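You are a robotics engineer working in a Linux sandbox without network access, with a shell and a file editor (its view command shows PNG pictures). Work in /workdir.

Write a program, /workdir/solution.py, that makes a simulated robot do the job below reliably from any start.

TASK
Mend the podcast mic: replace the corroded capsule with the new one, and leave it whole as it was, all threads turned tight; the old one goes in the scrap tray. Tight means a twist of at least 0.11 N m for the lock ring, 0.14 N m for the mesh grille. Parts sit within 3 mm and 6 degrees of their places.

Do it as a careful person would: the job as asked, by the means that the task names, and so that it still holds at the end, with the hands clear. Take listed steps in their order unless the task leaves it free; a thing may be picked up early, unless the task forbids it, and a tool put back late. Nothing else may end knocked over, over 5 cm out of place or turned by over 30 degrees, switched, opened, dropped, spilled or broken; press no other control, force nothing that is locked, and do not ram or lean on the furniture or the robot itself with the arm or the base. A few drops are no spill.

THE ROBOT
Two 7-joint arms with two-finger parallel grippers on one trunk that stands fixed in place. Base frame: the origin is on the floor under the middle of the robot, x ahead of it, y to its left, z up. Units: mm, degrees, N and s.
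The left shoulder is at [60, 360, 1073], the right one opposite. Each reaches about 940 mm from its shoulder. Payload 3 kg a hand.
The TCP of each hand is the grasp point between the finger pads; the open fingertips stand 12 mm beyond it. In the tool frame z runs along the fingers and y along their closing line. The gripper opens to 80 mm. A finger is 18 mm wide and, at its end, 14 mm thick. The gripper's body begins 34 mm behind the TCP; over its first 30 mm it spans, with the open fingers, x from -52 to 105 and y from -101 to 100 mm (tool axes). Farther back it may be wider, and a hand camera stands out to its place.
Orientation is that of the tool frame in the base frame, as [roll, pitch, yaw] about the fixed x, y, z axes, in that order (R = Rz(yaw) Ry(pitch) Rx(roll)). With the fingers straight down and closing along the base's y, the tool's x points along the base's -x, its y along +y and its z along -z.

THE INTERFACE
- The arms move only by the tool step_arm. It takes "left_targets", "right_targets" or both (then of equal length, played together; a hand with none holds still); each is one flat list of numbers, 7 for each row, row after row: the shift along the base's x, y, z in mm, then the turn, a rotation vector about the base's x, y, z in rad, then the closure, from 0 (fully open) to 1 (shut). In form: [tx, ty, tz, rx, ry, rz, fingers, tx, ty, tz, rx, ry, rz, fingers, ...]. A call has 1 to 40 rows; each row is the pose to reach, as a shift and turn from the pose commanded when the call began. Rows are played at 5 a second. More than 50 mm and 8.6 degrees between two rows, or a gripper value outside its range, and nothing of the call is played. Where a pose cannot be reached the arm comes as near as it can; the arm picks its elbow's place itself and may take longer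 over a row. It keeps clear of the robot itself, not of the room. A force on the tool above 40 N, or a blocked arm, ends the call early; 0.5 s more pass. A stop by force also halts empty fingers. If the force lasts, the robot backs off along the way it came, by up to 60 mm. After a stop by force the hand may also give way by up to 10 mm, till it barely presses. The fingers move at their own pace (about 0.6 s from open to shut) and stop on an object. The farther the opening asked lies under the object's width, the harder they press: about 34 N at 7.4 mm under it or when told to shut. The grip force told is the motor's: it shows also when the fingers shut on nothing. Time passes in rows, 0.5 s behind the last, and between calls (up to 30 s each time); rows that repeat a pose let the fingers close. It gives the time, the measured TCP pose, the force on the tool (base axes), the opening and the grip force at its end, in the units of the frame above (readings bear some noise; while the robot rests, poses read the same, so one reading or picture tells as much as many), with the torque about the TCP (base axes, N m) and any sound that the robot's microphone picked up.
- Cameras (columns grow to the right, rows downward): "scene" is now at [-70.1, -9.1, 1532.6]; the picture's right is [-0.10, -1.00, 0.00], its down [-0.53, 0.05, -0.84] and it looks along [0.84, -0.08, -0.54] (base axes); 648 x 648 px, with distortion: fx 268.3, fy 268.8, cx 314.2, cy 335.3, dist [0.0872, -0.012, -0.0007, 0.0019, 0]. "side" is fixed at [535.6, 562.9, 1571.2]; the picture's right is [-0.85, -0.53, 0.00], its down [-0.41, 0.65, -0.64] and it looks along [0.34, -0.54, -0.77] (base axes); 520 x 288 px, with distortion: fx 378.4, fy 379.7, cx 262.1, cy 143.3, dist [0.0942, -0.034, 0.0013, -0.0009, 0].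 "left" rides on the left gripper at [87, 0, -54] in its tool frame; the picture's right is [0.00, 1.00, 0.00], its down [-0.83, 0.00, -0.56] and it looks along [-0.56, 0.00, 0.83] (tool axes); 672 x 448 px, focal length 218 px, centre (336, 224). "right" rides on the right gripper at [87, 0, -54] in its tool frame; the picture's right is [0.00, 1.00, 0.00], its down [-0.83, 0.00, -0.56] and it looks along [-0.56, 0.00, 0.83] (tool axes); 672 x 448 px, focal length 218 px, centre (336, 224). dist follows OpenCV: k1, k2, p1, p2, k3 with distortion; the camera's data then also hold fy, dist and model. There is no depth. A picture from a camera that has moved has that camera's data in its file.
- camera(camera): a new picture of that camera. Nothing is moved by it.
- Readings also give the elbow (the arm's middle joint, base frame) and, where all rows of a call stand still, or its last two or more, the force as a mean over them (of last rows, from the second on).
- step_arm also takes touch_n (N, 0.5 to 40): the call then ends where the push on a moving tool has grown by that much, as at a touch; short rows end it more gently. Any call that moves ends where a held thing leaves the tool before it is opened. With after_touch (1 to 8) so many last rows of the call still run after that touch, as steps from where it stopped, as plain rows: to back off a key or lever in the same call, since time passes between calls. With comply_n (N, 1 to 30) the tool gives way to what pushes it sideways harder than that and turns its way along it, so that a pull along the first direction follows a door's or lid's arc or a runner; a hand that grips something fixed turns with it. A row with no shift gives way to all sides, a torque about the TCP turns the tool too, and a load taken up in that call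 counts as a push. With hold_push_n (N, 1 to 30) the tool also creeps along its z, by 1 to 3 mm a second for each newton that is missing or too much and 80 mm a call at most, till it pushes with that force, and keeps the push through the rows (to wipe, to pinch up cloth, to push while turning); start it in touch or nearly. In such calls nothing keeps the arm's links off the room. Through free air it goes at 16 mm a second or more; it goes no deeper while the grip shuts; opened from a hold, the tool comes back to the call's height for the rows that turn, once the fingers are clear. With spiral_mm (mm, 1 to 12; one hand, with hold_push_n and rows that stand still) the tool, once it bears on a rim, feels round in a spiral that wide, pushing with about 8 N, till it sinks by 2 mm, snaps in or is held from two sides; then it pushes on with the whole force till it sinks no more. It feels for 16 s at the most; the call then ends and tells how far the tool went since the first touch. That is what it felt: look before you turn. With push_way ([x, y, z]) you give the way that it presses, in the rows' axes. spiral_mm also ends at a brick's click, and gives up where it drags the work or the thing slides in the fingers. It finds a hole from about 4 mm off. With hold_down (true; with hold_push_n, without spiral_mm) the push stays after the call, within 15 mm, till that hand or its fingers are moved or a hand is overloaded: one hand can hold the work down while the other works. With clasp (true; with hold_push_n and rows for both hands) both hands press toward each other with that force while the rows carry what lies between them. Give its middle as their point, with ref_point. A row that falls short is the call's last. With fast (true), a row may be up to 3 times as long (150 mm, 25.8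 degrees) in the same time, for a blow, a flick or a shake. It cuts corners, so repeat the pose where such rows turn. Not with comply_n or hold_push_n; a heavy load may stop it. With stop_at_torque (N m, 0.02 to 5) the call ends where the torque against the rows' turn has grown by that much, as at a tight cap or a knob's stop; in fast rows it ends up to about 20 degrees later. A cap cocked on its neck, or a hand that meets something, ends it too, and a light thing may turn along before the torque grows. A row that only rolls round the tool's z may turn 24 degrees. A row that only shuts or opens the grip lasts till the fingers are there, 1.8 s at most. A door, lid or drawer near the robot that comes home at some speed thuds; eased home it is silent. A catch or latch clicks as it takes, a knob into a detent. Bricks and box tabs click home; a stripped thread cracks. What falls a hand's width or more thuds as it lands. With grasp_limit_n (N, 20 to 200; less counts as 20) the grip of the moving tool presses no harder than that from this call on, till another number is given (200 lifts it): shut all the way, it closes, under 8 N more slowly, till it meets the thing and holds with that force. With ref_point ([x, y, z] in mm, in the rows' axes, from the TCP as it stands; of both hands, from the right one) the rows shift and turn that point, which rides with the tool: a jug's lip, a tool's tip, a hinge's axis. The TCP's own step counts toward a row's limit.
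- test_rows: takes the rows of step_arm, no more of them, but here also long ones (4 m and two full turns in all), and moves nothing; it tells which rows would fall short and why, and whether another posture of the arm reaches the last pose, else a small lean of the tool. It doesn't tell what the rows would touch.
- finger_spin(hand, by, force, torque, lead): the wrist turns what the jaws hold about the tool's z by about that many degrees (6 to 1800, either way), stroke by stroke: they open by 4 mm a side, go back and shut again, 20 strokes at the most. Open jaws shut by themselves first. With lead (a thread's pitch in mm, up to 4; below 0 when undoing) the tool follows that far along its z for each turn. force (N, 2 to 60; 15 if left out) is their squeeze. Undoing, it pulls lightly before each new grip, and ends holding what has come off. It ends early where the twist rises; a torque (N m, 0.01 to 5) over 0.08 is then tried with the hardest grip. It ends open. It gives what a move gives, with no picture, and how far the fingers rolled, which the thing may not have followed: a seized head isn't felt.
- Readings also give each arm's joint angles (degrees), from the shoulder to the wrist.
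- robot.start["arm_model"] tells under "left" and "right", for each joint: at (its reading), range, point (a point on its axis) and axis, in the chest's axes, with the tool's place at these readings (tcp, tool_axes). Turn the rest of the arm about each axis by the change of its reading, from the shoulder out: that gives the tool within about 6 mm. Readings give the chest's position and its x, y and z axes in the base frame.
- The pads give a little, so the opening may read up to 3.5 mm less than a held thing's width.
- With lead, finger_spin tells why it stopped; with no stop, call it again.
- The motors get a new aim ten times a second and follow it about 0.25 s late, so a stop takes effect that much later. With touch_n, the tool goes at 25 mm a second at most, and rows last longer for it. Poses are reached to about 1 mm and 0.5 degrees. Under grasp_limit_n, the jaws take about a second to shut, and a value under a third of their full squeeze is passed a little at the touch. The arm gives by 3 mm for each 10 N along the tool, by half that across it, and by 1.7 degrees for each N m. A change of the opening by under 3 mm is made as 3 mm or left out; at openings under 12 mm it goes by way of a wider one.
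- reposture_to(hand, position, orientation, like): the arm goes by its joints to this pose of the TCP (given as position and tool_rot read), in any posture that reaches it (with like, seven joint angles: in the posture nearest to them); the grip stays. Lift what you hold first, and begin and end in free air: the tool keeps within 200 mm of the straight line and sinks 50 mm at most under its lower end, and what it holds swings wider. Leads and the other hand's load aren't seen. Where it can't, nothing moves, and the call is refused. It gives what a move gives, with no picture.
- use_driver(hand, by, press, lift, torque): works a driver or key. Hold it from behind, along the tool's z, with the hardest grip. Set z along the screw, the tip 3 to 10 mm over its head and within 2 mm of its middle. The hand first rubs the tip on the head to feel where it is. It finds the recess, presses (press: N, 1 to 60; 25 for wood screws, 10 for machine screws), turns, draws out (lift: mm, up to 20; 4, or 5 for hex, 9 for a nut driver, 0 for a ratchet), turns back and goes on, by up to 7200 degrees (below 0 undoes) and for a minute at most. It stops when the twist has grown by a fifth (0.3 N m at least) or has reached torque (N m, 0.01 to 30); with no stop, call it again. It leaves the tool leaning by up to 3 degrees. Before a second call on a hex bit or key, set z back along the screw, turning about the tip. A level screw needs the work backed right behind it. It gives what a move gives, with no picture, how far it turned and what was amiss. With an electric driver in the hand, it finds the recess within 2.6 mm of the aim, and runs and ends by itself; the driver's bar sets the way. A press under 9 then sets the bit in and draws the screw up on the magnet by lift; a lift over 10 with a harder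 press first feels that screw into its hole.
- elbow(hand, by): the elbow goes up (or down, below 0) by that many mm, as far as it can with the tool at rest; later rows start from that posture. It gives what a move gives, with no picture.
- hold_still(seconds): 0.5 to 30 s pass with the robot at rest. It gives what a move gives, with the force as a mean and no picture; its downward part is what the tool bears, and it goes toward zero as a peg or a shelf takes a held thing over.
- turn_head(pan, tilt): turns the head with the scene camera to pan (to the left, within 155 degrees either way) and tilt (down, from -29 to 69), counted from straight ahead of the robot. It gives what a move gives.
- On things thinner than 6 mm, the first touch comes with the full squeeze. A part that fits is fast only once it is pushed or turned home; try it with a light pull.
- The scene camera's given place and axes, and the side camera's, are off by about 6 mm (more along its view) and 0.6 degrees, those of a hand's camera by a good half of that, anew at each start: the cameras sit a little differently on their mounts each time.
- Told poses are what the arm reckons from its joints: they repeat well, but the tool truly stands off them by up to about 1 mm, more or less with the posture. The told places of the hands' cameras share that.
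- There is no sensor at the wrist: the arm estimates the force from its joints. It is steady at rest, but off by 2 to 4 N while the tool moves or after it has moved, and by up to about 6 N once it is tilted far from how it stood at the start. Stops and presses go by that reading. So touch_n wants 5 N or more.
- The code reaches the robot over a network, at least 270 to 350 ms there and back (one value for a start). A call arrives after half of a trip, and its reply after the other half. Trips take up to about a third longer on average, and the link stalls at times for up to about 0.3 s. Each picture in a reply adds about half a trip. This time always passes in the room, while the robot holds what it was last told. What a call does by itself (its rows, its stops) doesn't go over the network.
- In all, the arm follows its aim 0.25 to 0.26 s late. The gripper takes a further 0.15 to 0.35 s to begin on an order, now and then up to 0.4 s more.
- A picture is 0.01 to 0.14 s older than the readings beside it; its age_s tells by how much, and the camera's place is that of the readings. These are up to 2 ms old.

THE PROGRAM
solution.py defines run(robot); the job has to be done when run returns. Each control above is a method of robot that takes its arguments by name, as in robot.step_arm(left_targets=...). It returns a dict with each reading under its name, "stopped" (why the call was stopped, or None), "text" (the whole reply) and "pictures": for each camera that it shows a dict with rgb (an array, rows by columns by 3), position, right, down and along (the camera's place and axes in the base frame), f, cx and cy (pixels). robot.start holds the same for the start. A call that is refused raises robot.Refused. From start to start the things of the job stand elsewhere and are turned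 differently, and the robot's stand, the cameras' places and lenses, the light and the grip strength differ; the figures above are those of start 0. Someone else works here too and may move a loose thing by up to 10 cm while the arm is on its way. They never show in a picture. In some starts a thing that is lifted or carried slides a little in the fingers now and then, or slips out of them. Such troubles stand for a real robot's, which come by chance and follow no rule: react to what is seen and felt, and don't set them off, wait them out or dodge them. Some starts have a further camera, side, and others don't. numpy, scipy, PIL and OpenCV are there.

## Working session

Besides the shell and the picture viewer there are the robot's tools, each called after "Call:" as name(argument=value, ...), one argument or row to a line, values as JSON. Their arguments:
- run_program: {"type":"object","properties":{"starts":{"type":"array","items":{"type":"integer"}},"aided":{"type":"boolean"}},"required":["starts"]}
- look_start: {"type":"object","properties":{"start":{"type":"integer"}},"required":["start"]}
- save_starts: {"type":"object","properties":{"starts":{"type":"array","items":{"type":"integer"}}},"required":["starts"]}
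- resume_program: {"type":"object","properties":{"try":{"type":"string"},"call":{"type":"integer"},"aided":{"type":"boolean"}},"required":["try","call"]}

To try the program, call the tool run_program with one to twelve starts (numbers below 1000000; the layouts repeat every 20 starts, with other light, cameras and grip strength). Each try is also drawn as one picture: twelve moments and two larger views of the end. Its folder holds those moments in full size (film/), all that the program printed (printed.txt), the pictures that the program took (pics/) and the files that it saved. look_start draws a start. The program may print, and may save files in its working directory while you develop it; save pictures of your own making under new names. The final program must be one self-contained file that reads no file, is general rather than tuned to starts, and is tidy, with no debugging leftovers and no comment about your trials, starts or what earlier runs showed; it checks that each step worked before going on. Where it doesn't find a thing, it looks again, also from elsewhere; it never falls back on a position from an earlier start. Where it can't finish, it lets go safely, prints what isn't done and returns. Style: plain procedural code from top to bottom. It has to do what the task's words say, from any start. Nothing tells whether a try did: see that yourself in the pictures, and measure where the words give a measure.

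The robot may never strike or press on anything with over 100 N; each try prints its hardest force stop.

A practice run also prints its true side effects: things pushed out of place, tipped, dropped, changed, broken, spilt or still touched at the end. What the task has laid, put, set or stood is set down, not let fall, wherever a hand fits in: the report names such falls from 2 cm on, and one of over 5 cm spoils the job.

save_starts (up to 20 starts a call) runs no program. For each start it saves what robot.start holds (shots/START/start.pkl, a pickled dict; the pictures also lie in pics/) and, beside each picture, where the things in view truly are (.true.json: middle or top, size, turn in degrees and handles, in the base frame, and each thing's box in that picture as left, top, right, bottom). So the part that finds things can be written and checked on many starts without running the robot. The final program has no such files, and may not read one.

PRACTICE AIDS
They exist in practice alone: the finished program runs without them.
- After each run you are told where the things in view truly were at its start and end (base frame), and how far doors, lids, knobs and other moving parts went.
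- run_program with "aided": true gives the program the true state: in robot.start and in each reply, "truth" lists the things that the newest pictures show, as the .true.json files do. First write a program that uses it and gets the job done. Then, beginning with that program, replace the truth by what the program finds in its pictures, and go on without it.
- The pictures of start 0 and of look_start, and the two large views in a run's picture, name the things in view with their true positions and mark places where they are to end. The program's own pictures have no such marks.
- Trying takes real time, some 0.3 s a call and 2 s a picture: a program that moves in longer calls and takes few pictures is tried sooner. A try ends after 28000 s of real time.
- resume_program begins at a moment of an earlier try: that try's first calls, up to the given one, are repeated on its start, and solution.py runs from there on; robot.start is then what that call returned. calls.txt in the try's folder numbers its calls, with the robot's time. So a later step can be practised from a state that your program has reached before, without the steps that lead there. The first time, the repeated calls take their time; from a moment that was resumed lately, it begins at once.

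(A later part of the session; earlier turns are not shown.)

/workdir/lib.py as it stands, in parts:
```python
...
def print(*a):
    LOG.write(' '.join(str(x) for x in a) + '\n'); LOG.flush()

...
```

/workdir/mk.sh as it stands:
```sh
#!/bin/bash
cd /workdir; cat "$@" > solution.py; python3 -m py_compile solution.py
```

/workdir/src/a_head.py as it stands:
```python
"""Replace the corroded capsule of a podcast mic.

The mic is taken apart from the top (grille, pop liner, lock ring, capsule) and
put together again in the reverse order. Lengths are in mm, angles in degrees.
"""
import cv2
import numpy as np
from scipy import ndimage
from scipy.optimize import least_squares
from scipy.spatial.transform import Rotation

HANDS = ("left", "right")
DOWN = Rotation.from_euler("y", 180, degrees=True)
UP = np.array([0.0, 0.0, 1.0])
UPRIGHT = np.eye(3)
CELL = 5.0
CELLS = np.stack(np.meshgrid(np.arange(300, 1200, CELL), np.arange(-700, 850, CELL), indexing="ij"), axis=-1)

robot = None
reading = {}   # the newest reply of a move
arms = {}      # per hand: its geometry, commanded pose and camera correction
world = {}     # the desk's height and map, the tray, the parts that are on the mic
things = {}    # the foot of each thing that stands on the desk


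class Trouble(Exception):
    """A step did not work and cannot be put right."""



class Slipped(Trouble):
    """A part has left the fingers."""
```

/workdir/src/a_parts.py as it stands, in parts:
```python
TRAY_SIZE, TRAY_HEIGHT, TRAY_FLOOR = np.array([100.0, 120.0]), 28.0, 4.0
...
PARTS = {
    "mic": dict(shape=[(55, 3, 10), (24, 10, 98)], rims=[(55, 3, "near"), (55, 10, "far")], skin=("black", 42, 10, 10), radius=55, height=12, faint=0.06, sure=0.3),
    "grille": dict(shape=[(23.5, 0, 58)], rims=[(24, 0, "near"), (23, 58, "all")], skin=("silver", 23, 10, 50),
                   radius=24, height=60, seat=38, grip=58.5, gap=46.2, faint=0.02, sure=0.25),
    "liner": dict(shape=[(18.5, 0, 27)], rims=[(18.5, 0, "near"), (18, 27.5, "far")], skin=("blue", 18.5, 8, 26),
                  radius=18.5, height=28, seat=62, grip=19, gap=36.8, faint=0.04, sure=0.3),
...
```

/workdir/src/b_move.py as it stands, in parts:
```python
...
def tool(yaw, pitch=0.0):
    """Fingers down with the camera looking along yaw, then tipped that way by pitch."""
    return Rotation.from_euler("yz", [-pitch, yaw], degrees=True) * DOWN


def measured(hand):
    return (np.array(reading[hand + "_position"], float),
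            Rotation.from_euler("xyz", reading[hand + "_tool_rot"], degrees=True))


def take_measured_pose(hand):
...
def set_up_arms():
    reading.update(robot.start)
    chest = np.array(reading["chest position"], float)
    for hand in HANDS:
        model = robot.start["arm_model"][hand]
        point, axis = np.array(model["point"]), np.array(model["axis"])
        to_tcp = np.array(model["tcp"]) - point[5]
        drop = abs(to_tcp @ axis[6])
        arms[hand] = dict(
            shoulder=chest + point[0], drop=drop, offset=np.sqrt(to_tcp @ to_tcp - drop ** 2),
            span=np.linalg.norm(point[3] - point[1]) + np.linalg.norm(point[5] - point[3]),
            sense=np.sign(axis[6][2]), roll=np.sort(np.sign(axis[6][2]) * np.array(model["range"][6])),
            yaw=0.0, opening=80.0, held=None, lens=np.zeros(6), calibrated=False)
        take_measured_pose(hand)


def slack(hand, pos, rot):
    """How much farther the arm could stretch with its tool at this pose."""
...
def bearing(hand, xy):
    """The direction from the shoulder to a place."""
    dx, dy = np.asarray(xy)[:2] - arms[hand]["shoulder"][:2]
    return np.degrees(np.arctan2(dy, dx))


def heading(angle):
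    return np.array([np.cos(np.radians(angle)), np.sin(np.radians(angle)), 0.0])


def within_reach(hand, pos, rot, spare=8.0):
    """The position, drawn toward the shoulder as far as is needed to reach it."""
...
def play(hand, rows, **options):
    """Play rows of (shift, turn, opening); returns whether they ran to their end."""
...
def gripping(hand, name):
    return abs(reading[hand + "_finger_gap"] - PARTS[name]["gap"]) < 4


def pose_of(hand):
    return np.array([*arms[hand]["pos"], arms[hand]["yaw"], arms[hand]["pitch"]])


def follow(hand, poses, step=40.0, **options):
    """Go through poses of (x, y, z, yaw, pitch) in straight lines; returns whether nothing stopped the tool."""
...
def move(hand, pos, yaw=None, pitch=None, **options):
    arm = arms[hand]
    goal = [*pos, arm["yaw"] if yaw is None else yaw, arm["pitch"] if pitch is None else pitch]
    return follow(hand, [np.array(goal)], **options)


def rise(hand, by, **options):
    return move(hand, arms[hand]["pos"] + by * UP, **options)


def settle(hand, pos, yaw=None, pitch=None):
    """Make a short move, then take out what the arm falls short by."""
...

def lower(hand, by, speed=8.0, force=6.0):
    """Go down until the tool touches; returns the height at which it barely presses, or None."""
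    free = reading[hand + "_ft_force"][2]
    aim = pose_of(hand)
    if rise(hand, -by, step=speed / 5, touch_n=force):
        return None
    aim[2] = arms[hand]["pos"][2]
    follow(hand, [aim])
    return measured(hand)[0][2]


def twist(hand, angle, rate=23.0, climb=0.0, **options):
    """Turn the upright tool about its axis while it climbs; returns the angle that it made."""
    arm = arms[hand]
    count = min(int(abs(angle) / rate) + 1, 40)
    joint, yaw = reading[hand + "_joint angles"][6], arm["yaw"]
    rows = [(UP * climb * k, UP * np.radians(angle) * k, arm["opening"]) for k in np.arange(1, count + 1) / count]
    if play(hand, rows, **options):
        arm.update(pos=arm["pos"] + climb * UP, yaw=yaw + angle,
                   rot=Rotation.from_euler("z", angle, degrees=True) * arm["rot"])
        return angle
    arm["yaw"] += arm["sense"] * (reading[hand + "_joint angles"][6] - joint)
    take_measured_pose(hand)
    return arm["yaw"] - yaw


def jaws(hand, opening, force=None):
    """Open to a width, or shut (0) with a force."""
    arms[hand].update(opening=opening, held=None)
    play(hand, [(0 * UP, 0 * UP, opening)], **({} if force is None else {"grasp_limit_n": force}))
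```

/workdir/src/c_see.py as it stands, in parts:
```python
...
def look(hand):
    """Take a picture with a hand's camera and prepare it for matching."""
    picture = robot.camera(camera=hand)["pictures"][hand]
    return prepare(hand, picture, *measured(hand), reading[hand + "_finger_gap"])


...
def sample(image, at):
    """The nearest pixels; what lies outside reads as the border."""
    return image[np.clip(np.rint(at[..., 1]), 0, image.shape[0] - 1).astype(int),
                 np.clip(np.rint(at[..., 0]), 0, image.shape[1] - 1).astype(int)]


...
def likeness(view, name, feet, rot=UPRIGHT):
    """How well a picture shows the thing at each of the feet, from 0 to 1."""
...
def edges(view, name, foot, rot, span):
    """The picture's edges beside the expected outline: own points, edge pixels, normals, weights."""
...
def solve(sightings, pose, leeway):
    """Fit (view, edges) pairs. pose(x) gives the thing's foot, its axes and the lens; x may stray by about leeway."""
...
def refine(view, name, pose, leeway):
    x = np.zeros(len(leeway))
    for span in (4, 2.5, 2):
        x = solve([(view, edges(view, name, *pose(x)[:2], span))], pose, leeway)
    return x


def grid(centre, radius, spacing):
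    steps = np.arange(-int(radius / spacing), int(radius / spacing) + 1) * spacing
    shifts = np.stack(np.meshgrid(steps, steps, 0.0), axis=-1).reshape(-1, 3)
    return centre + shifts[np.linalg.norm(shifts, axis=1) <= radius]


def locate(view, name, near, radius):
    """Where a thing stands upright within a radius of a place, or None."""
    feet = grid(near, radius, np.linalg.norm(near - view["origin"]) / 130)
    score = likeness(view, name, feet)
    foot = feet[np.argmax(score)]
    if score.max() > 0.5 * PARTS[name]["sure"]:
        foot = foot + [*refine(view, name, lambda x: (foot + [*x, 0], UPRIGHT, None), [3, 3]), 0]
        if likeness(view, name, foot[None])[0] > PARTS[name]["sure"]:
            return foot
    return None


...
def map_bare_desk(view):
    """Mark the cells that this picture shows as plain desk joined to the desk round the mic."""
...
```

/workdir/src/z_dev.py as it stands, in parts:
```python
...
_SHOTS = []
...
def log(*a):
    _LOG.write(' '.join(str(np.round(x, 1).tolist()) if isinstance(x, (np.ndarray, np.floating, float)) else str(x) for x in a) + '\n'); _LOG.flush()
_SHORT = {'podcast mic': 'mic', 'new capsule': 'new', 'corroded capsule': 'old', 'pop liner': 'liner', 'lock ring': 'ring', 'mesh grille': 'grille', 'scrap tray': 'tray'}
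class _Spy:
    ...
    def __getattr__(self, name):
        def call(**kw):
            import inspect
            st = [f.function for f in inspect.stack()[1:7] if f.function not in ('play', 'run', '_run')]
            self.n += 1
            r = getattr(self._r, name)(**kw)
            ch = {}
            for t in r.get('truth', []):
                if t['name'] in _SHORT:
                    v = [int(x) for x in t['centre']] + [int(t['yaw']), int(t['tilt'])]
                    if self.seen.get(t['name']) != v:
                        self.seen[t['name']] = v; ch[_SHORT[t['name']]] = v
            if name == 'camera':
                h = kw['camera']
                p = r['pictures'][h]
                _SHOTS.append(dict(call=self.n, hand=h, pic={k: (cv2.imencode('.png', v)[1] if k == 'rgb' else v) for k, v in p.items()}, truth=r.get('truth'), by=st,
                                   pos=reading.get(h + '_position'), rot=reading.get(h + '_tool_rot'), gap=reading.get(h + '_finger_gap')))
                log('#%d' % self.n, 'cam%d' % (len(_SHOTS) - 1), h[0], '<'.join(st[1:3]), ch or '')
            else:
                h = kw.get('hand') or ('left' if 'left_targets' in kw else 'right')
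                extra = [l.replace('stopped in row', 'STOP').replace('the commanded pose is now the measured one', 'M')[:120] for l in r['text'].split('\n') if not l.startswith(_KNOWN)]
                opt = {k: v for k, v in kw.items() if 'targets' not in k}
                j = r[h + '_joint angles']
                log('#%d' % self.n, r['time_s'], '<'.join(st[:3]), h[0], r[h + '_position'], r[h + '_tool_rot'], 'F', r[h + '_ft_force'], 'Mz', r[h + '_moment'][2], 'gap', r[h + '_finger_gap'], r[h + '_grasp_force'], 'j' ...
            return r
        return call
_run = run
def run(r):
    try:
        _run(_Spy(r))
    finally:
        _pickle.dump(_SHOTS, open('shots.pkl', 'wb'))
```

```bash
cd /workdir; python3 - <<'E'
s=open('src/b_move.py').read()
i=s.index('def lower('); j=s.index('def twist(')
s=s[:i]+'''def lower(hand, by, speed=8.0, force=6.0):
    """Go down by so much at the most; returns whether the tool touched something."""
    arm = arms[hand]
    before = {key: arm[key] for key in ("pos", "rot", "yaw", "pitch")}
    if rise(hand, -by, step=speed / 5, touch_n=force):
        return False
    if "row's line" in str(reading["stopped"]):
        arm.update(before, pos=np.array([*before["pos"][:2], arm["pos"][2]]))
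    return True


'''+s[j:]
open('src/b_move.py','w').write(s)
s=open('src/a_parts.py').read()
s+='''LABELS = dict(mic="mic", grille="mesh grille", liner="pop liner", ring="lock ring", old="corroded capsule", new="new capsule")
'''
open('src/a_parts.py','w').write(s)
E
cat > src/d_plan.py <<'E'


# ---------------------------------------------------------------- planning

def cell_of(points):
    """Cell indices of places, in the order that sample takes."""
    return (np.asarray(points)[..., 1::-1] - CELLS[0, 0, ::-1]) / CELL


def cells_within(xy, radius):
    return np.linalg.norm(CELLS - xy[:2], axis=2) <= radius


def tray_cells():
    return cv2.fillConvexPoly(np.zeros(CELLS.shape[:2], np.uint8), np.rint(cell_of(world["tray"])).astype(np.int32), 1) > 0


def chart():
    """Work out the open desk and the height of the clutter from what has been seen bare."""
    bare = world["bare"] | ndimage.binary_dilation(tray_cells(), iterations=4)
    for name, foot in things.items():
        bare |= cells_within(foot, PARTS[name]["radius"] + 20)
    world["bare"] = bare
    filled = ndimage.binary_fill_holes(bare)
    labels, _ = ndimage.label(ndimage.binary_opening(filled, np.ones((13, 13))))
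    top = labels == sample(labels, cell_of(things["mic"]))
    world["open"] = top & bare
    # Whatever hides the desk behind it may rise as steeply as a leaflet on a stand.
    row = np.arange(len(bare))[:, None]
    behind = (row - np.maximum.accumulate(np.where(filled, row, -1), axis=0)) * CELL
    tall = np.where(np.maximum.accumulate(top, axis=0), np.minimum(15 + 1.4 * behind, 280), 0)
    world["clutter"] = np.where(bare, 0, np.where(filled, 20, tall))


def mic_height():
    return max([56] + [PARTS[name]["seat"] + PARTS[name]["height"] for name in world["stack"]])


def obstacles(*ignore):
    """The height above which the hand is clear, for each cell."""
    heights = world["clutter"].copy()
    if "tray" not in ignore:
        heights[tray_cells()] = TRAY_HEIGHT
    for name, foot in things.items():
        if name == "mic" or name not in ignore:
            heights[cells_within(foot, PARTS[name]["radius"] + 2)] = PARTS[name]["height"]
    if "mic" not in ignore:
        heights[cells_within(things["mic"], 27)] = mic_height()
    return world["desk"] + ndimage.maximum_filter(np.where(heights > 0, heights + 5, 0), 5)


def hand_points(opening):
    """Points on the underside of the fingers, the gripper, its camera and the wrist, in tool axes."""
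    points = [(x, side * (opening / 2 + y), z) for x in (-9, 9) for side in (-1, 1)
              for y, z in ((0, 12), (14, 12), (22, -8), (36, -26))]
    points += [(x, y, z) for y in range(-102, 103, 17) for x, z in ((22, -34), (0, -34), (-22, -34), (-52, -52))]
    points += [(x, y, -42) for x in range(30, 106, 15) for y in (-14, 14)]
    points += [radius * heading(angle) - height * UP for radius, height in ((50, 105), (90, 110)) for angle in range(0, 360, 15)]
    return np.array(points, float)


def lowest(pose, heights, opening, held=None):
    """The lowest height of the TCP at which the hand, and what it holds, are clear at this pose."""
    points = tool(*pose[3:]).apply(hand_points(opening))
    if held:
        rim = [PARTS[held]["radius"] * heading(angle) - grip_height(held, pose[4]) * UP for angle in range(0, 360, 30)]
        points = np.vstack([points, rim])
    return np.max(sample(heights, cell_of(points + pose[:3])) - points[:, 2])


def grip_height(name, pitch):
    return PARTS[name]["grip"] + 0.15 * abs(pitch)


def grip_opening(name):
    return min(PARTS[name]["gap"] + 26, 80)


def travel(hand, pos, yaw, pitch=0.0, margin=None):
    """Go to a pose, or as near above it as is clear, keeping over everything on the way."""
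    arm = arms[hand]
    margin = margin or (8 if arm["held"] else 20)
    heights, gap = obstacles(), reading[hand + "_finger_gap"]
    here, goal = pose_of(hand), np.array([*pos, yaw, pitch])
    way = goal - here
    path = np.linspace(here, goal, int(max(np.linalg.norm(way[:2]) / 15, np.hypot(*way[3:]) / 7.4)) + 2)
    clear = ndimage.maximum_filter1d([lowest(pose, heights, gap, arm["held"]) + margin for pose in path], 5)
    # One arch: never down and up again.
    path[:, 2] = np.maximum(path[:, 2], clear)
    path[:, 2] = np.minimum(np.maximum.accumulate(path[:, 2]), np.maximum.accumulate(path[::-1, 2])[::-1])
    if path[0, 2] > here[2] + 1:
        move(hand, path[0, :3])
    if not follow(hand, path[1:]):
        raise Trouble(f"the {hand} arm was stopped on its way: {reading['stopped'] or 'out of reach'}")


def use(hand):
    """Get the other arm out of the way."""
    other = HANDS[1 - HANDS.index(hand)]
    rest = arms[other]["shoulder"] + [390, np.sign(arms[other]["shoulder"][1]) * 80, -45]
    if np.linalg.norm(arms[other]["pos"] - rest) > 10:
        travel(other, arms[other]["pos"] * [1, 1, 0] + [0, 0, max(arms[other]["pos"][2], world["desk"] + 160)],
               arms[other]["yaw"], arms[other]["pitch"])
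        travel(other, rest, 0.0)


def yaw_for(hand, name, foot, pitch, *ignore):
    """A yaw at which the hand reaches a part at this place and is clear of the rest, or None."""
    heights = obstacles(name, *ignore)
    pos = foot + grip_height(name, pitch) * UP
    low, high = arms[hand]["roll"]
    for turn in sorted(range(-195, 196, 15), key=lambda turn: abs(abs(turn) - 180 * (pitch < 0))):
        pose = np.array([*pos, bearing(hand, pos) + turn, pitch])
        if (low + 20 < turn < high - 20 and slack(hand, pos, tool(*pose[3:])) > 12
                and lowest(pose, heights, grip_opening(name)) < pos[2]):
            return pose[3]
    return None


def pitch_for(hand, name, *places):
    """The least tilt with which the hand can hold a part upright at all (foot, ignored) places, or None."""
    for pitch in (0, 8, -8, 15, -15, 22, -22, 28, -28, 35, -35):
        if all(yaw_for(hand, name, foot, pitch, ignore) is not None for foot, ignore in places):
            return pitch
    return None


def free_spot(name, near, *grips):
    """A roomy place on the desk close to near, where each (hand, pitch) can hold the part."""
    room = ndimage.distance_transform_edt(world["open"] & ~tray_cells()) * CELL
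    crowding = np.maximum(85 - room, 0)
    for other, foot in things.items():
        if other != name:
            apart = np.linalg.norm(CELLS - foot[:2], axis=2)
            room = np.minimum(room, apart - PARTS[other]["radius"] - 15)
            crowding += np.maximum((140 if {name, other} & {"mic", "grille"} else 90) - apart, 0)
    cost = np.linalg.norm(CELLS - near[:2], axis=2) + 3 * crowding
    cost[room < PARTS[name]["radius"] + 20] = np.inf
    cost[::2] = cost[:, ::2] = np.inf
    for index in np.argsort(cost, axis=None)[:np.isfinite(cost).sum()]:
        foot = np.array([*CELLS.reshape(-1, 2)[index], world["desk"]])
        if (all(slack(hand, foot, tool(bearing(hand, foot), abs(pitch))) > 25 for hand, pitch in grips)
                and all(yaw_for(hand, name, foot, pitch) is not None for hand, pitch in grips)):
            return foot
    raise Trouble(f"there is no free place for the {LABELS[name]}")
E
cat > src/e_job.py <<'E'


# ---------------------------------------------------------------- finding the things

def survey():
    """Find the mic, the new capsule and the tray from above the desk's front, and map the desk."""
    middle = (arms["left"]["pos"] + arms["right"]["pos"]) / 2
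    views = []
    for shift in ([0, 0], [-60, 130], [-60, -130], [50, 0]):
        for hand, side in zip(HANDS, (1, -1)):
            move(hand, [600 + shift[0], middle[1] + shift[1] + 180 * side, 980], 0, 15)
        views += [look(hand) for hand in HANDS]
        if "mic" not in things:
            best = 0.7
            for height in range(668, 813, 12):
                feet = grid(np.array([750, middle[1], height]), 450, 4)
                score = sum(likeness(view, "mic", feet) for view in views[-2:])
                if score.max() > best:
                    best, things["mic"], world["desk"] = score.max(), feet[np.argmax(score)], height
        if "mic" in things:
            for view in views:
                map_bare_desk(view)
            trays = [tray for tray in map(locate_tray, views) if tray is not None]
            capsule = first(locate(view, "new", things["mic"], 450, True) for view in views)
            if trays and capsule is not None:
                world["tray"], things["new"] = max(trays, key=lambda t: cv2.contourArea(t.astype(np.float32))), capsule
                chart()
                return
    raise Trouble("the mic, the new capsule and the scrap tray were not all found")


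def first(results):
    return next((result for result in results if result is not None), None)


def feel_desk(hand):
    """Take the desk's height by touching it with the fingertips."""
    spot = free_spot("ring", things["mic"], (hand, 0))
    travel(hand, spot + 45 * UP, yaw_for(hand, "ring", spot, 0))
    jaws(hand, 20)
    if not lower(hand, 65, speed=12):
        raise Trouble("the desk was not felt where it was seen")
    world["desk"] = measured(hand)[0][2] - 12
    for foot in things.values():
        foot[2] = world["desk"]
    rise(hand, 40)


def calibrate(hand, name):
    """Work out how the hand's camera sits on its mount, by looking at one thing from several sides."""
    jaws(hand, 80)
    for _ in range(3):
        sightings = []
        for turn, height in ((0, 190), (-165, 150), (80, 160), (-60, 125)):
            pos = within_reach(hand, things[name] + height * UP, DOWN, 15)
            travel(hand, pos, bearing(hand, pos) + turn * arms[hand]["sense"])
            view = look(hand)
            foot = locate(view, name, things[name], 25)
            if foot is None and not sightings:
                find(hand, name)
            elif foot is not None:
                foot = foot + refine(view, name, lambda x: (foot + x, UPRIGHT, None), [3, 3, 3])
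                sightings.append((view, edges(view, name, foot, UPRIGHT, 2)))
        if len(sightings) >= 3:
            x = solve(sightings, lambda x: (things[name] + [*x[:2], 0], UPRIGHT, x[2:]), [30, 30, 3, 3, 3, 0.3, 0.3, 0.3])
            things[name], arms[hand]["lens"] = things[name] + [*x[:2], 0], x[2:]
            checks = [locate(view, name, things[name], 4) for view, _ in sightings]
            if all(foot is not None and np.linalg.norm(foot - things[name]) < 1.2 for foot in checks):
                arms[hand]["calibrated"] = True
                for view, _ in sightings:
                    map_bare_desk(view)
                chart()
                return
            arms[hand]["lens"] = np.zeros(6)
    raise Trouble(f"the {hand} camera's views of the {LABELS[name]} do not agree")


def find(hand, name, view=None):
    """Update where a thing stands on the desk; where it is not in this view, look from elsewhere."""
    last = things[name]
    view = view or look(hand)
    foot = first(locate(view, name, last, radius, radius > 20) for radius in (10, 150))
    for turn, back, height in ((0, 0, 200), (-90, 40, 200), (70, 80, 230), (-165, 60, 230), (0, 160, 250)):
        if foot is not None:
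            break
        pos = within_reach(hand, last + height * UP - back * heading(bearing(hand, last)), DOWN, 20)
        travel(hand, pos, bearing(hand, pos) + turn * arms[hand]["sense"])
        foot = locate(look(hand), name, last, 300, True)
    if foot is None:
        raise Trouble(f"the {LABELS[name]} was not found")
    things[name] = foot
    return np.linalg.norm(foot - last)


def in_hand(hand, view):
    """The held part's foot in the base frame, and its lean in degrees, as the picture shows them."""
    name = arms[hand]["held"]
    pos, rot = measured(hand)
    ahead, axis = heading(arms[hand]["yaw"]), rot.apply([0, 1, 0])
    drop = grip_height(name, arms[hand]["pitch"])

    def pose(x):
        lean = Rotation.from_rotvec(axis * x[2], degrees=True)
        return pos + x[0] * ahead + x[1] * UP + x[3] * axis - lean.apply(drop * UP), lean.as_matrix(), None

    x = refine(view, name, pose, [2, 2, 2, 0.5])
    return pose(x)[0], x


# ---------------------------------------------------------------- handling the parts

def foot_of(name):
    return things["mic"] + PARTS[name]["seat"] * UP if name in world["stack"] else things[name]


def grasp(hand, name, pitch=0, turn=None):
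    """Take hold of a part on the desk or on the mic."""
    base = "mic" if name in world["stack"] else name
    use(hand)
    if not arms[hand]["calibrated"]:
        calibrate(hand, base)
    for _ in range(5):
        foot = foot_of(name)
        yaw = yaw_for(hand, name, foot, pitch, base) if turn is None else bearing(hand, foot) + turn
        if yaw is None:
            raise Moved(f"the {LABELS[name]} is out of this grip's reach")
        travel(hand, foot + (PARTS[name]["height"] + 35) * UP, yaw, pitch)
        jaws(hand, grip_opening(name))
        if find(hand, base) > 8:
            continue
        goal = foot_of(name) + grip_height(name, pitch) * UP
        move(hand, [*goal[:2], arms[hand]["pos"][2]])
        touched = lower(hand, arms[hand]["pos"][2] - goal[2], speed=25, force=10)
        seen = None if touched else locate(look(hand), base, things[base], 6)
        if seen is not None:
            things[base] = seen
            settle(hand, foot_of(name) + grip_height(name, pitch) * UP)
            jaws(hand, 0, GRIP)
            if gripping(hand, name):
                arms[hand]["held"] = name
                return
            jaws(hand, grip_opening(name))
        move(hand, [*arms[hand]["pos"][:2], foot[2] + PARTS[name]["height"] + 35])
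    raise Trouble(f"the {LABELS[name]} could not be gripped")


def pick_up(hand, name, pitch=0):
    grasp(hand, name, pitch)
    del things[name]
    rise(hand, 12, step=6)
    in_hand(hand, look(hand))


def let_go(hand, name):
    jaws(hand, PARTS[name]["gap"] + 14)
    rise(hand, PARTS[name]["height"] - PARTS[name]["grip"] + 35, step=15)


def set_down(hand, foot, *ignore):
    """Carry the held part to a place and stand it there."""
    name, pitch = arms[hand]["held"], arms[hand]["pitch"]
    pitch = round(pitch)
    goal = foot + grip_height(name, pitch) * UP
    travel(hand, goal + 10 * UP, yaw_for(hand, name, foot, pitch, *ignore), pitch)
    in_hand(hand, look(hand))
    if arms[hand]["pos"][2] > goal[2] + 12:
        lower(hand, arms[hand]["pos"][2] - goal[2] - 8, speed=25, force=8)
    if not lower(hand, arms[hand]["pos"][2] - goal[2] + 8):
        raise Trouble(f"nothing bore the {LABELS[name]} where it was to stand")
    let_go(hand, name)


def put_aside(hand, near, *grips):
    name = arms[hand]["held"]
    foot = free_spot(name, near, (hand, round(arms[hand]["pitch"])), *grips)
    set_down(hand, foot)
    things[name] = foot
    find(hand, name)


def comes_free(hand):
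    """Lift the held part a little; if the mic comes along, put it back."""
    rise(hand, 8, step=2)
    view = look(hand)
    lift = refine(view, "mic", lambda x: (things["mic"] + 2 * UP + x, UPRIGHT, None), [1, 1, 5])[2] + 2
    log('lift', lift)
    if lift > 2.5:
        rise(hand, -8, step=2)
    return lift <= 2.5


def lift_off(hand):
    name = arms[hand]["held"]
    world["stack"].remove(name)
    height = world["desk"] + mic_height() + grip_height(name, arms[hand]["pitch"]) + 10
    rise(hand, height - arms[hand]["pos"][2], step=6)


def stroke_ends(hand):
    """The turns from the arm's bearing between which the wrist makes its strokes."""
    middle = arms[hand]["roll"].mean()
    return middle - 120, middle + 120


def regrip(hand, yaw, height):
    name = arms[hand]["held"]
    jaws(hand, PARTS[name]["gap"] + 16)
    twist(hand, yaw - arms[hand]["yaw"], climb=height - arms[hand]["pos"][2])
    settle(hand, np.array([*things["mic"][:2], height]), yaw, 0)
    jaws(hand, 0, GRIP)
    if not gripping(hand, name):
        raise Slipped(f"the {LABELS[name]} was missed between two strokes")
    arms[hand]["held"] = name


def unscrew(hand, name):
    start, end = stroke_ends(hand)
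    grasp(hand, name, turn=start)
    start, end = arms[hand]["yaw"], arms[hand]["yaw"] + end - start
    seated = foot_of(name)[2] + PARTS[name]["grip"]
    # Pressed on the desk, the mic does not turn along while the thread is loosened.
    rise(hand, -4, step=2)
    turned = twist(hand, 30, rate=4)
    rise(hand, 4, step=2)
    while turned < 2.5 * THREAD_TURN:
        angle = end - arms[hand]["yaw"]
        turned += twist(hand, angle, climb=angle / 360 * THREAD_PITCH)
        if turned > THREAD_TURN and comes_free(hand):
            return lift_off(hand)
        regrip(hand, start, seated + min(turned, THREAD_TURN) / 360 * THREAD_PITCH)
    raise Trouble(f"the {LABELS[name]} does not come off")


def pull_off(hand, name, pitch=0):
    grasp(hand, name, pitch)
    if not comes_free(hand):
        raise Trouble(f"the {LABELS[name]} is stuck")
    lift_off(hand)


def seat(hand, turn, depth):
    """Carry the held part over the mic and lower it until its foot is at this height above the desk."""
    name = arms[hand]["held"]
    hover = mic_height() + PARTS[name]["grip"] + 8
    for _ in range(4):
        travel(hand, things["mic"] + hover * UP, bearing(hand, things["mic"]) + turn, margin=2)
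        view = look(hand)
        if find(hand, "mic", view) > 8:
            continue
        foot, x = in_hand(hand, view)
        offset = foot - measured(hand)[0]
        settle(hand, np.array([*(things["mic"] - offset)[:2], arms[hand]["pos"][2]]))
        goal = world["desk"] + depth - offset[2]
        lower(hand, arms[hand]["pos"][2] - goal + 6)
        log('seat', name, measured(hand)[0][2] - goal)
        if measured(hand)[0][2] > goal + 2.5 and name == "new":
            rise(hand, 2)
            play(hand, [(0 * UP, 0 * UP, 0)] * 3, hold_push_n=8, spiral_mm=3)
            take_measured_pose(hand)
            log('seat', name, measured(hand)[0][2] - goal)
        if measured(hand)[0][2] < goal + 2.5:
            world["stack"].append(name)
            return
    raise Trouble(f"the {LABELS[name]} does not go onto the mic")


def screw_on(hand, name):
    end, start = stroke_ends(hand)
    lead_in = THREAD_TURN / 360 * THREAD_PITCH
    seat(hand, start, PARTS[name]["seat"] + lead_in)
    start, end = arms[hand]["yaw"], arms[hand]["yaw"] + end - start
    seated = foot_of(name)[2] + PARTS[name]["grip"]
    turned = 0
    while True:
        rise(hand, -1.5, step=2)
        angle = end - arms[hand]["yaw"]
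        turned -= twist(hand, angle, rate=6, climb=angle / 360 * THREAD_PITCH, stop_at_torque=0.2)
        stopped = reading["stopped"]
        regrip(hand, start, seated + max(lead_in - turned / 360 * THREAD_PITCH, 0))
        if stopped:
            break
        if turned > 2.5 * THREAD_TURN:
            raise Trouble(f"the {LABELS[name]} does not take on its thread")
    log('turned', turned); look(hand)
    rise(hand, -4, step=2)
    twist(hand, -25, rate=1.5, stop_at_torque=0.25)
    look(hand)
    let_go(hand, name)


def shift_mic(hand, goal):
    """Carry the whole mic a short way, just over the desk."""
    pitch = pitch_for(hand, "grille", *((foot + PARTS["grille"]["seat"] * UP, "mic") for foot in (things["mic"], goal)))
    grasp(hand, "grille", pitch)
    rise(hand, 6, step=2)
    move(hand, arms[hand]["pos"] + goal - things["mic"], step=5)
    rise(hand, -6, step=1.5)
    let_go(hand, "grille")
    things["mic"] = goal
    find(hand, "mic")


def tray_middle():
    return np.array([*world["tray"].mean(axis=0), world["desk"] + TRAY_FLOOR])


def into_tray(hand):
    set_down(hand, tray_middle(), "tray")
    look(hand)


def mend():
    survey()
    hand = max(HANDS, key=lambda h: slack(h, things["mic"], DOWN))
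    helper = HANDS[1 - HANDS.index(hand)]
    use(hand)
    feel_desk(hand)
    calibrate(hand, "mic")
    home = things["mic"]
    near = within_reach(hand, home + 60 * UP, DOWN, 25) - 60 * UP
    shifted = np.linalg.norm(near - home) > 5
    if shifted:
        shift_mic(hand, near)
    unscrew(hand, "grille")
    put_aside(hand, things["mic"])
    pull_off(hand, "liner")
    put_aside(hand, things["mic"])
    unscrew(hand, "ring")
    put_aside(hand, things["mic"])
    pitch = pitch_for(hand, "old", (foot_of("old"), "mic"), (tray_middle(), "tray"))
    if pitch is not None and abs(pitch) <= 22:
        pull_off(hand, "old", pitch)
        into_tray(hand)
    else:
        pitch = pitch_for(helper, "old", (tray_middle(), "tray"))
        pull_off(hand, "old")
        put_aside(hand, (things["mic"] + tray_middle()) / 2, (helper, pitch))
        pick_up(helper, "old", pitch)
        into_tray(helper)
    if yaw_for(hand, "new", things["new"], 0) is None:
        options = [(h, pitch_for(h, "new", (things["new"], None))) for h in (hand, helper)]
        fetcher, pitch = min((o for o in options if o[1] is not None), key=lambda o: abs(o[1]) + 12 * (o[0] == helper))
        start = things["new"]
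        pick_up(fetcher, "new", pitch)
        put_aside(fetcher, (things["mic"] + start) / 2, (hand, 0))
    pick_up(hand, "new")
    seat(hand, 0, PARTS["new"]["seat"])
    rise(hand, -4, step=2)
    let_go(hand, "new")
    pick_up(hand, "ring")
    screw_on(hand, "ring")
    pick_up(hand, "liner")
    seat(hand, 0, PARTS["liner"]["seat"])
    let_go(hand, "liner")
    pick_up(hand, "grille")
    screw_on(hand, "grille")
    if shifted:
        shift_mic(hand, home)
    look(hand)
    use(helper)


def run(the_robot):
    global robot
    robot = the_robot
    set_up_arms()
    world.update(bare=np.zeros(CELLS.shape[:2], bool), stack=["old", "ring", "liner", "grille"])
    try:
        mend()
        print("done")
    except Trouble as trouble:
        print("Not done:", trouble)
        log("TROUBLE", trouble)
        for hand in HANDS:
            if arms[hand]["pos"][0] > 520:
                look(hand)
                arms[hand]["held"] = None
                rise(hand, 70)
                look(hand)
E
python3 - <<'E'
s=open('/workdir/src/c_see.py').read()
s=s.replace('''def locate(view, name, near, radius):
    """Where a thing stands upright within a radius of a place, or None."""
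    feet = grid(near, radius, np.linalg.norm(near - view["origin"]) / 130)
''','''def locate(view, name, near, radius, on_desk=False):
    """Where a thing stands upright within a radius of a place, or None."""
    feet = grid(near, radius, np.linalg.norm(near - view["origin"]) / 130)
    if on_desk:
        allowed = ndimage.binary_fill_holes(ndimage.binary_closing(world["bare"], iterations=3))
        for other, foot in things.items():
            if other != name and other == "mic":
                allowed &= ~cells_within(foot, PARTS[other]["radius"])
        feet = feet[sample(allowed, cell_of(feet))]
        if not len(feet):
            return None
''')
open('/workdir/src/c_see.py','w').write(s)
s=open('/workdir/src/a_head.py').read()
s+='''

class Moved(Trouble):
    """A thing is no longer where the plan needs it."""
'''
open('/workdir/src/a_head.py','w').write(s)
s=open('/workdir/src/a_parts.py').read()
s+='''GRIP = 30.0
THREAD_TURN, THREAD_PITCH = 1080.0, 1.0
'''
open('/workdir/src/a_parts.py','w').write(s)
s=open('/workdir/src/z_dev.py').read()
s=s.replace("if f.function not in ('play', 'run', '_run')]","if f.function not in ('play', 'run', '_run', 'follow', 'move', 'mend', '<module>', '_run_code', '_run_module_as_main','<genexpr>')]").replace("inspect.stack()[1:7]","inspect.stack(0)[1:10]")
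s=s.replace("                log('#%d' % self.n, 'cam%d'","                _TRUE.update({_SHORT[t['name']]: t for t in r.get('truth', []) if t['name'] in _SHORT})\n                _SHOTS[-1].update(lens=arms[h]['lens'].copy(), held=arms[h]['held'], desk=world.get('desk'), stack=list(world.get('stack', [])), things={k: v.copy() for k, v in things.items()}, yaw=arms[h]['yaw'], pitch=arms[h]['pitch'])\n                log('#%d' % self.n, 'cam%d'")
s=s.replace("_run = run\n",'''_TRUE = {}
_locate = locate
def locate(view, name, near, radius, *a, **k):
    f = _locate(view, name, near, radius, *a, **k)
    t = _TRUE.get(name)
    log('   loc', name, radius, None if f is None else f, '' if f is None else 'score %.2f' % likeness(view, name, f[None])[0], '' if f is None or not t else 'err', '' if f is None or not t else f[:2] - t['centre'][:2])
    return f
_in_hand = in_hand
def in_hand(hand, view):
    r = _in_hand(hand, view)
    t = _TRUE.get(arms[hand]['held'])
    log('   inhand', arms[hand]['held'], r[1], r[0], t and [*t['centre'][:2], t['foot_top_z'][0], t['tilt']])
    return r
_run = run
''')
s=s.replace("        _run(_Spy(r))\n","        _run(_Spy(r))\n    except Exception:\n        import traceback; log('CRASH', traceback.format_exc()); raise\n")
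open('/workdir/src/z_dev.py','w').write(s)
E
cat > dev.sh <<'E'
cd /workdir; ./mk.sh src/a_head.py src/a_parts.py src/b_move.py src/c_see.py src/d_plan.py src/e_job.py src/z_dev.py
E
chmod +x dev.sh; ./dev.sh; python3 -m pyflakes solution.py 2>&1 | head
```

```text
python3.13: No module named pyflakes
```

Call:
run_program(
  starts=[3],
  aided=true,
)

```text
start 3: the program ran to its end; ended at 167 s after 95 calls; force stops 0; side effects: pod liner is still touched; picture: runs/020_start3/film.png
truly, at the start (base frame, mm): podcast mic middle [678.0, 38.0, 768.0], turned -70.0 degrees; new capsule middle [760.0, 182.0, 757.0], turned 155.0 degrees; pop liner middle [678.0, 38.0, 816.0], turned -70.0 degrees; lock ring middle [678.0, 38.0, 795.0], turned -70.0 degrees; mesh grille middle [678.0, 38.0, 808.0], turned -70.0 degrees; pod scrap top [810.0, -130.0, 744.0], turned -90.0 degrees; scrap tray middle [810.0, -130.0, 754.0], turned -90.0 degrees; cream keycap middle [675.0, 410.0, 746.0], turned -90.0 degrees; pink keycap middle [700.0, 362.0, 746.0], turned -90.0 degrees; pink keycap middle [725.0, 410.0, 746.0], turned -90.0 degrees; cream keycap middle [750.0, 362.0, 746.0], turned -90.0 degrees; black knob middle [670.0, 515.0, 748.0], turned -90.0 degrees; cream keycap middle [775.0, 410.0, 746.0], turned -90.0 degrees; cream keycap middle [800.0, 362.0, 746.0], turned -90.0 degrees
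truly, at the end (base frame, mm): podcast mic middle [681.0, 36.0, 768.0], turned -69.0 degrees; new capsule middle [760.0, 182.0, 757.0], turned 155.0 degrees; pop liner middle [678.0, 37.0, 886.0], turned -70.0 degrees; lock ring middle [681.0, 36.0, 795.0], turned -69.0 degrees; mesh grille middle [634.0, -95.0, 770.0], turned -35.0 degrees; corroded capsule middle [681.0, 37.0, 803.0], turned -69.0 degrees; pod scrap top [810.0, -130.0, 744.0], turned -90.0 degrees; scrap tray middle [810.0, -130.0, 754.0], turned -90.0 degrees; microphone leaflet middle [1000.0, 79.0, 873.0], turned -94.0 degrees; pink keycap middle [700.0, 362.0, 746.0], turned -90.0 degrees; cream keycap middle [750.0, 362.0, 746.0], turned -90.0 degrees; cream keycap middle [800.0, 362.0, 746.0], turned -90.0 degrees; cream keycap middle [675.0, 410.0, 746.0], turned -90.0 degrees; pink keycap middle [725.0, 410.0, 746.0], turned -90.0 degrees; cream keycap middle [775.0, 410.0, 746.0], turned -90.0 degrees; teal keycap middle [825.0, 410.0, 746.0], turned -90.0 degrees
Not done: the pop liner is stuck
```

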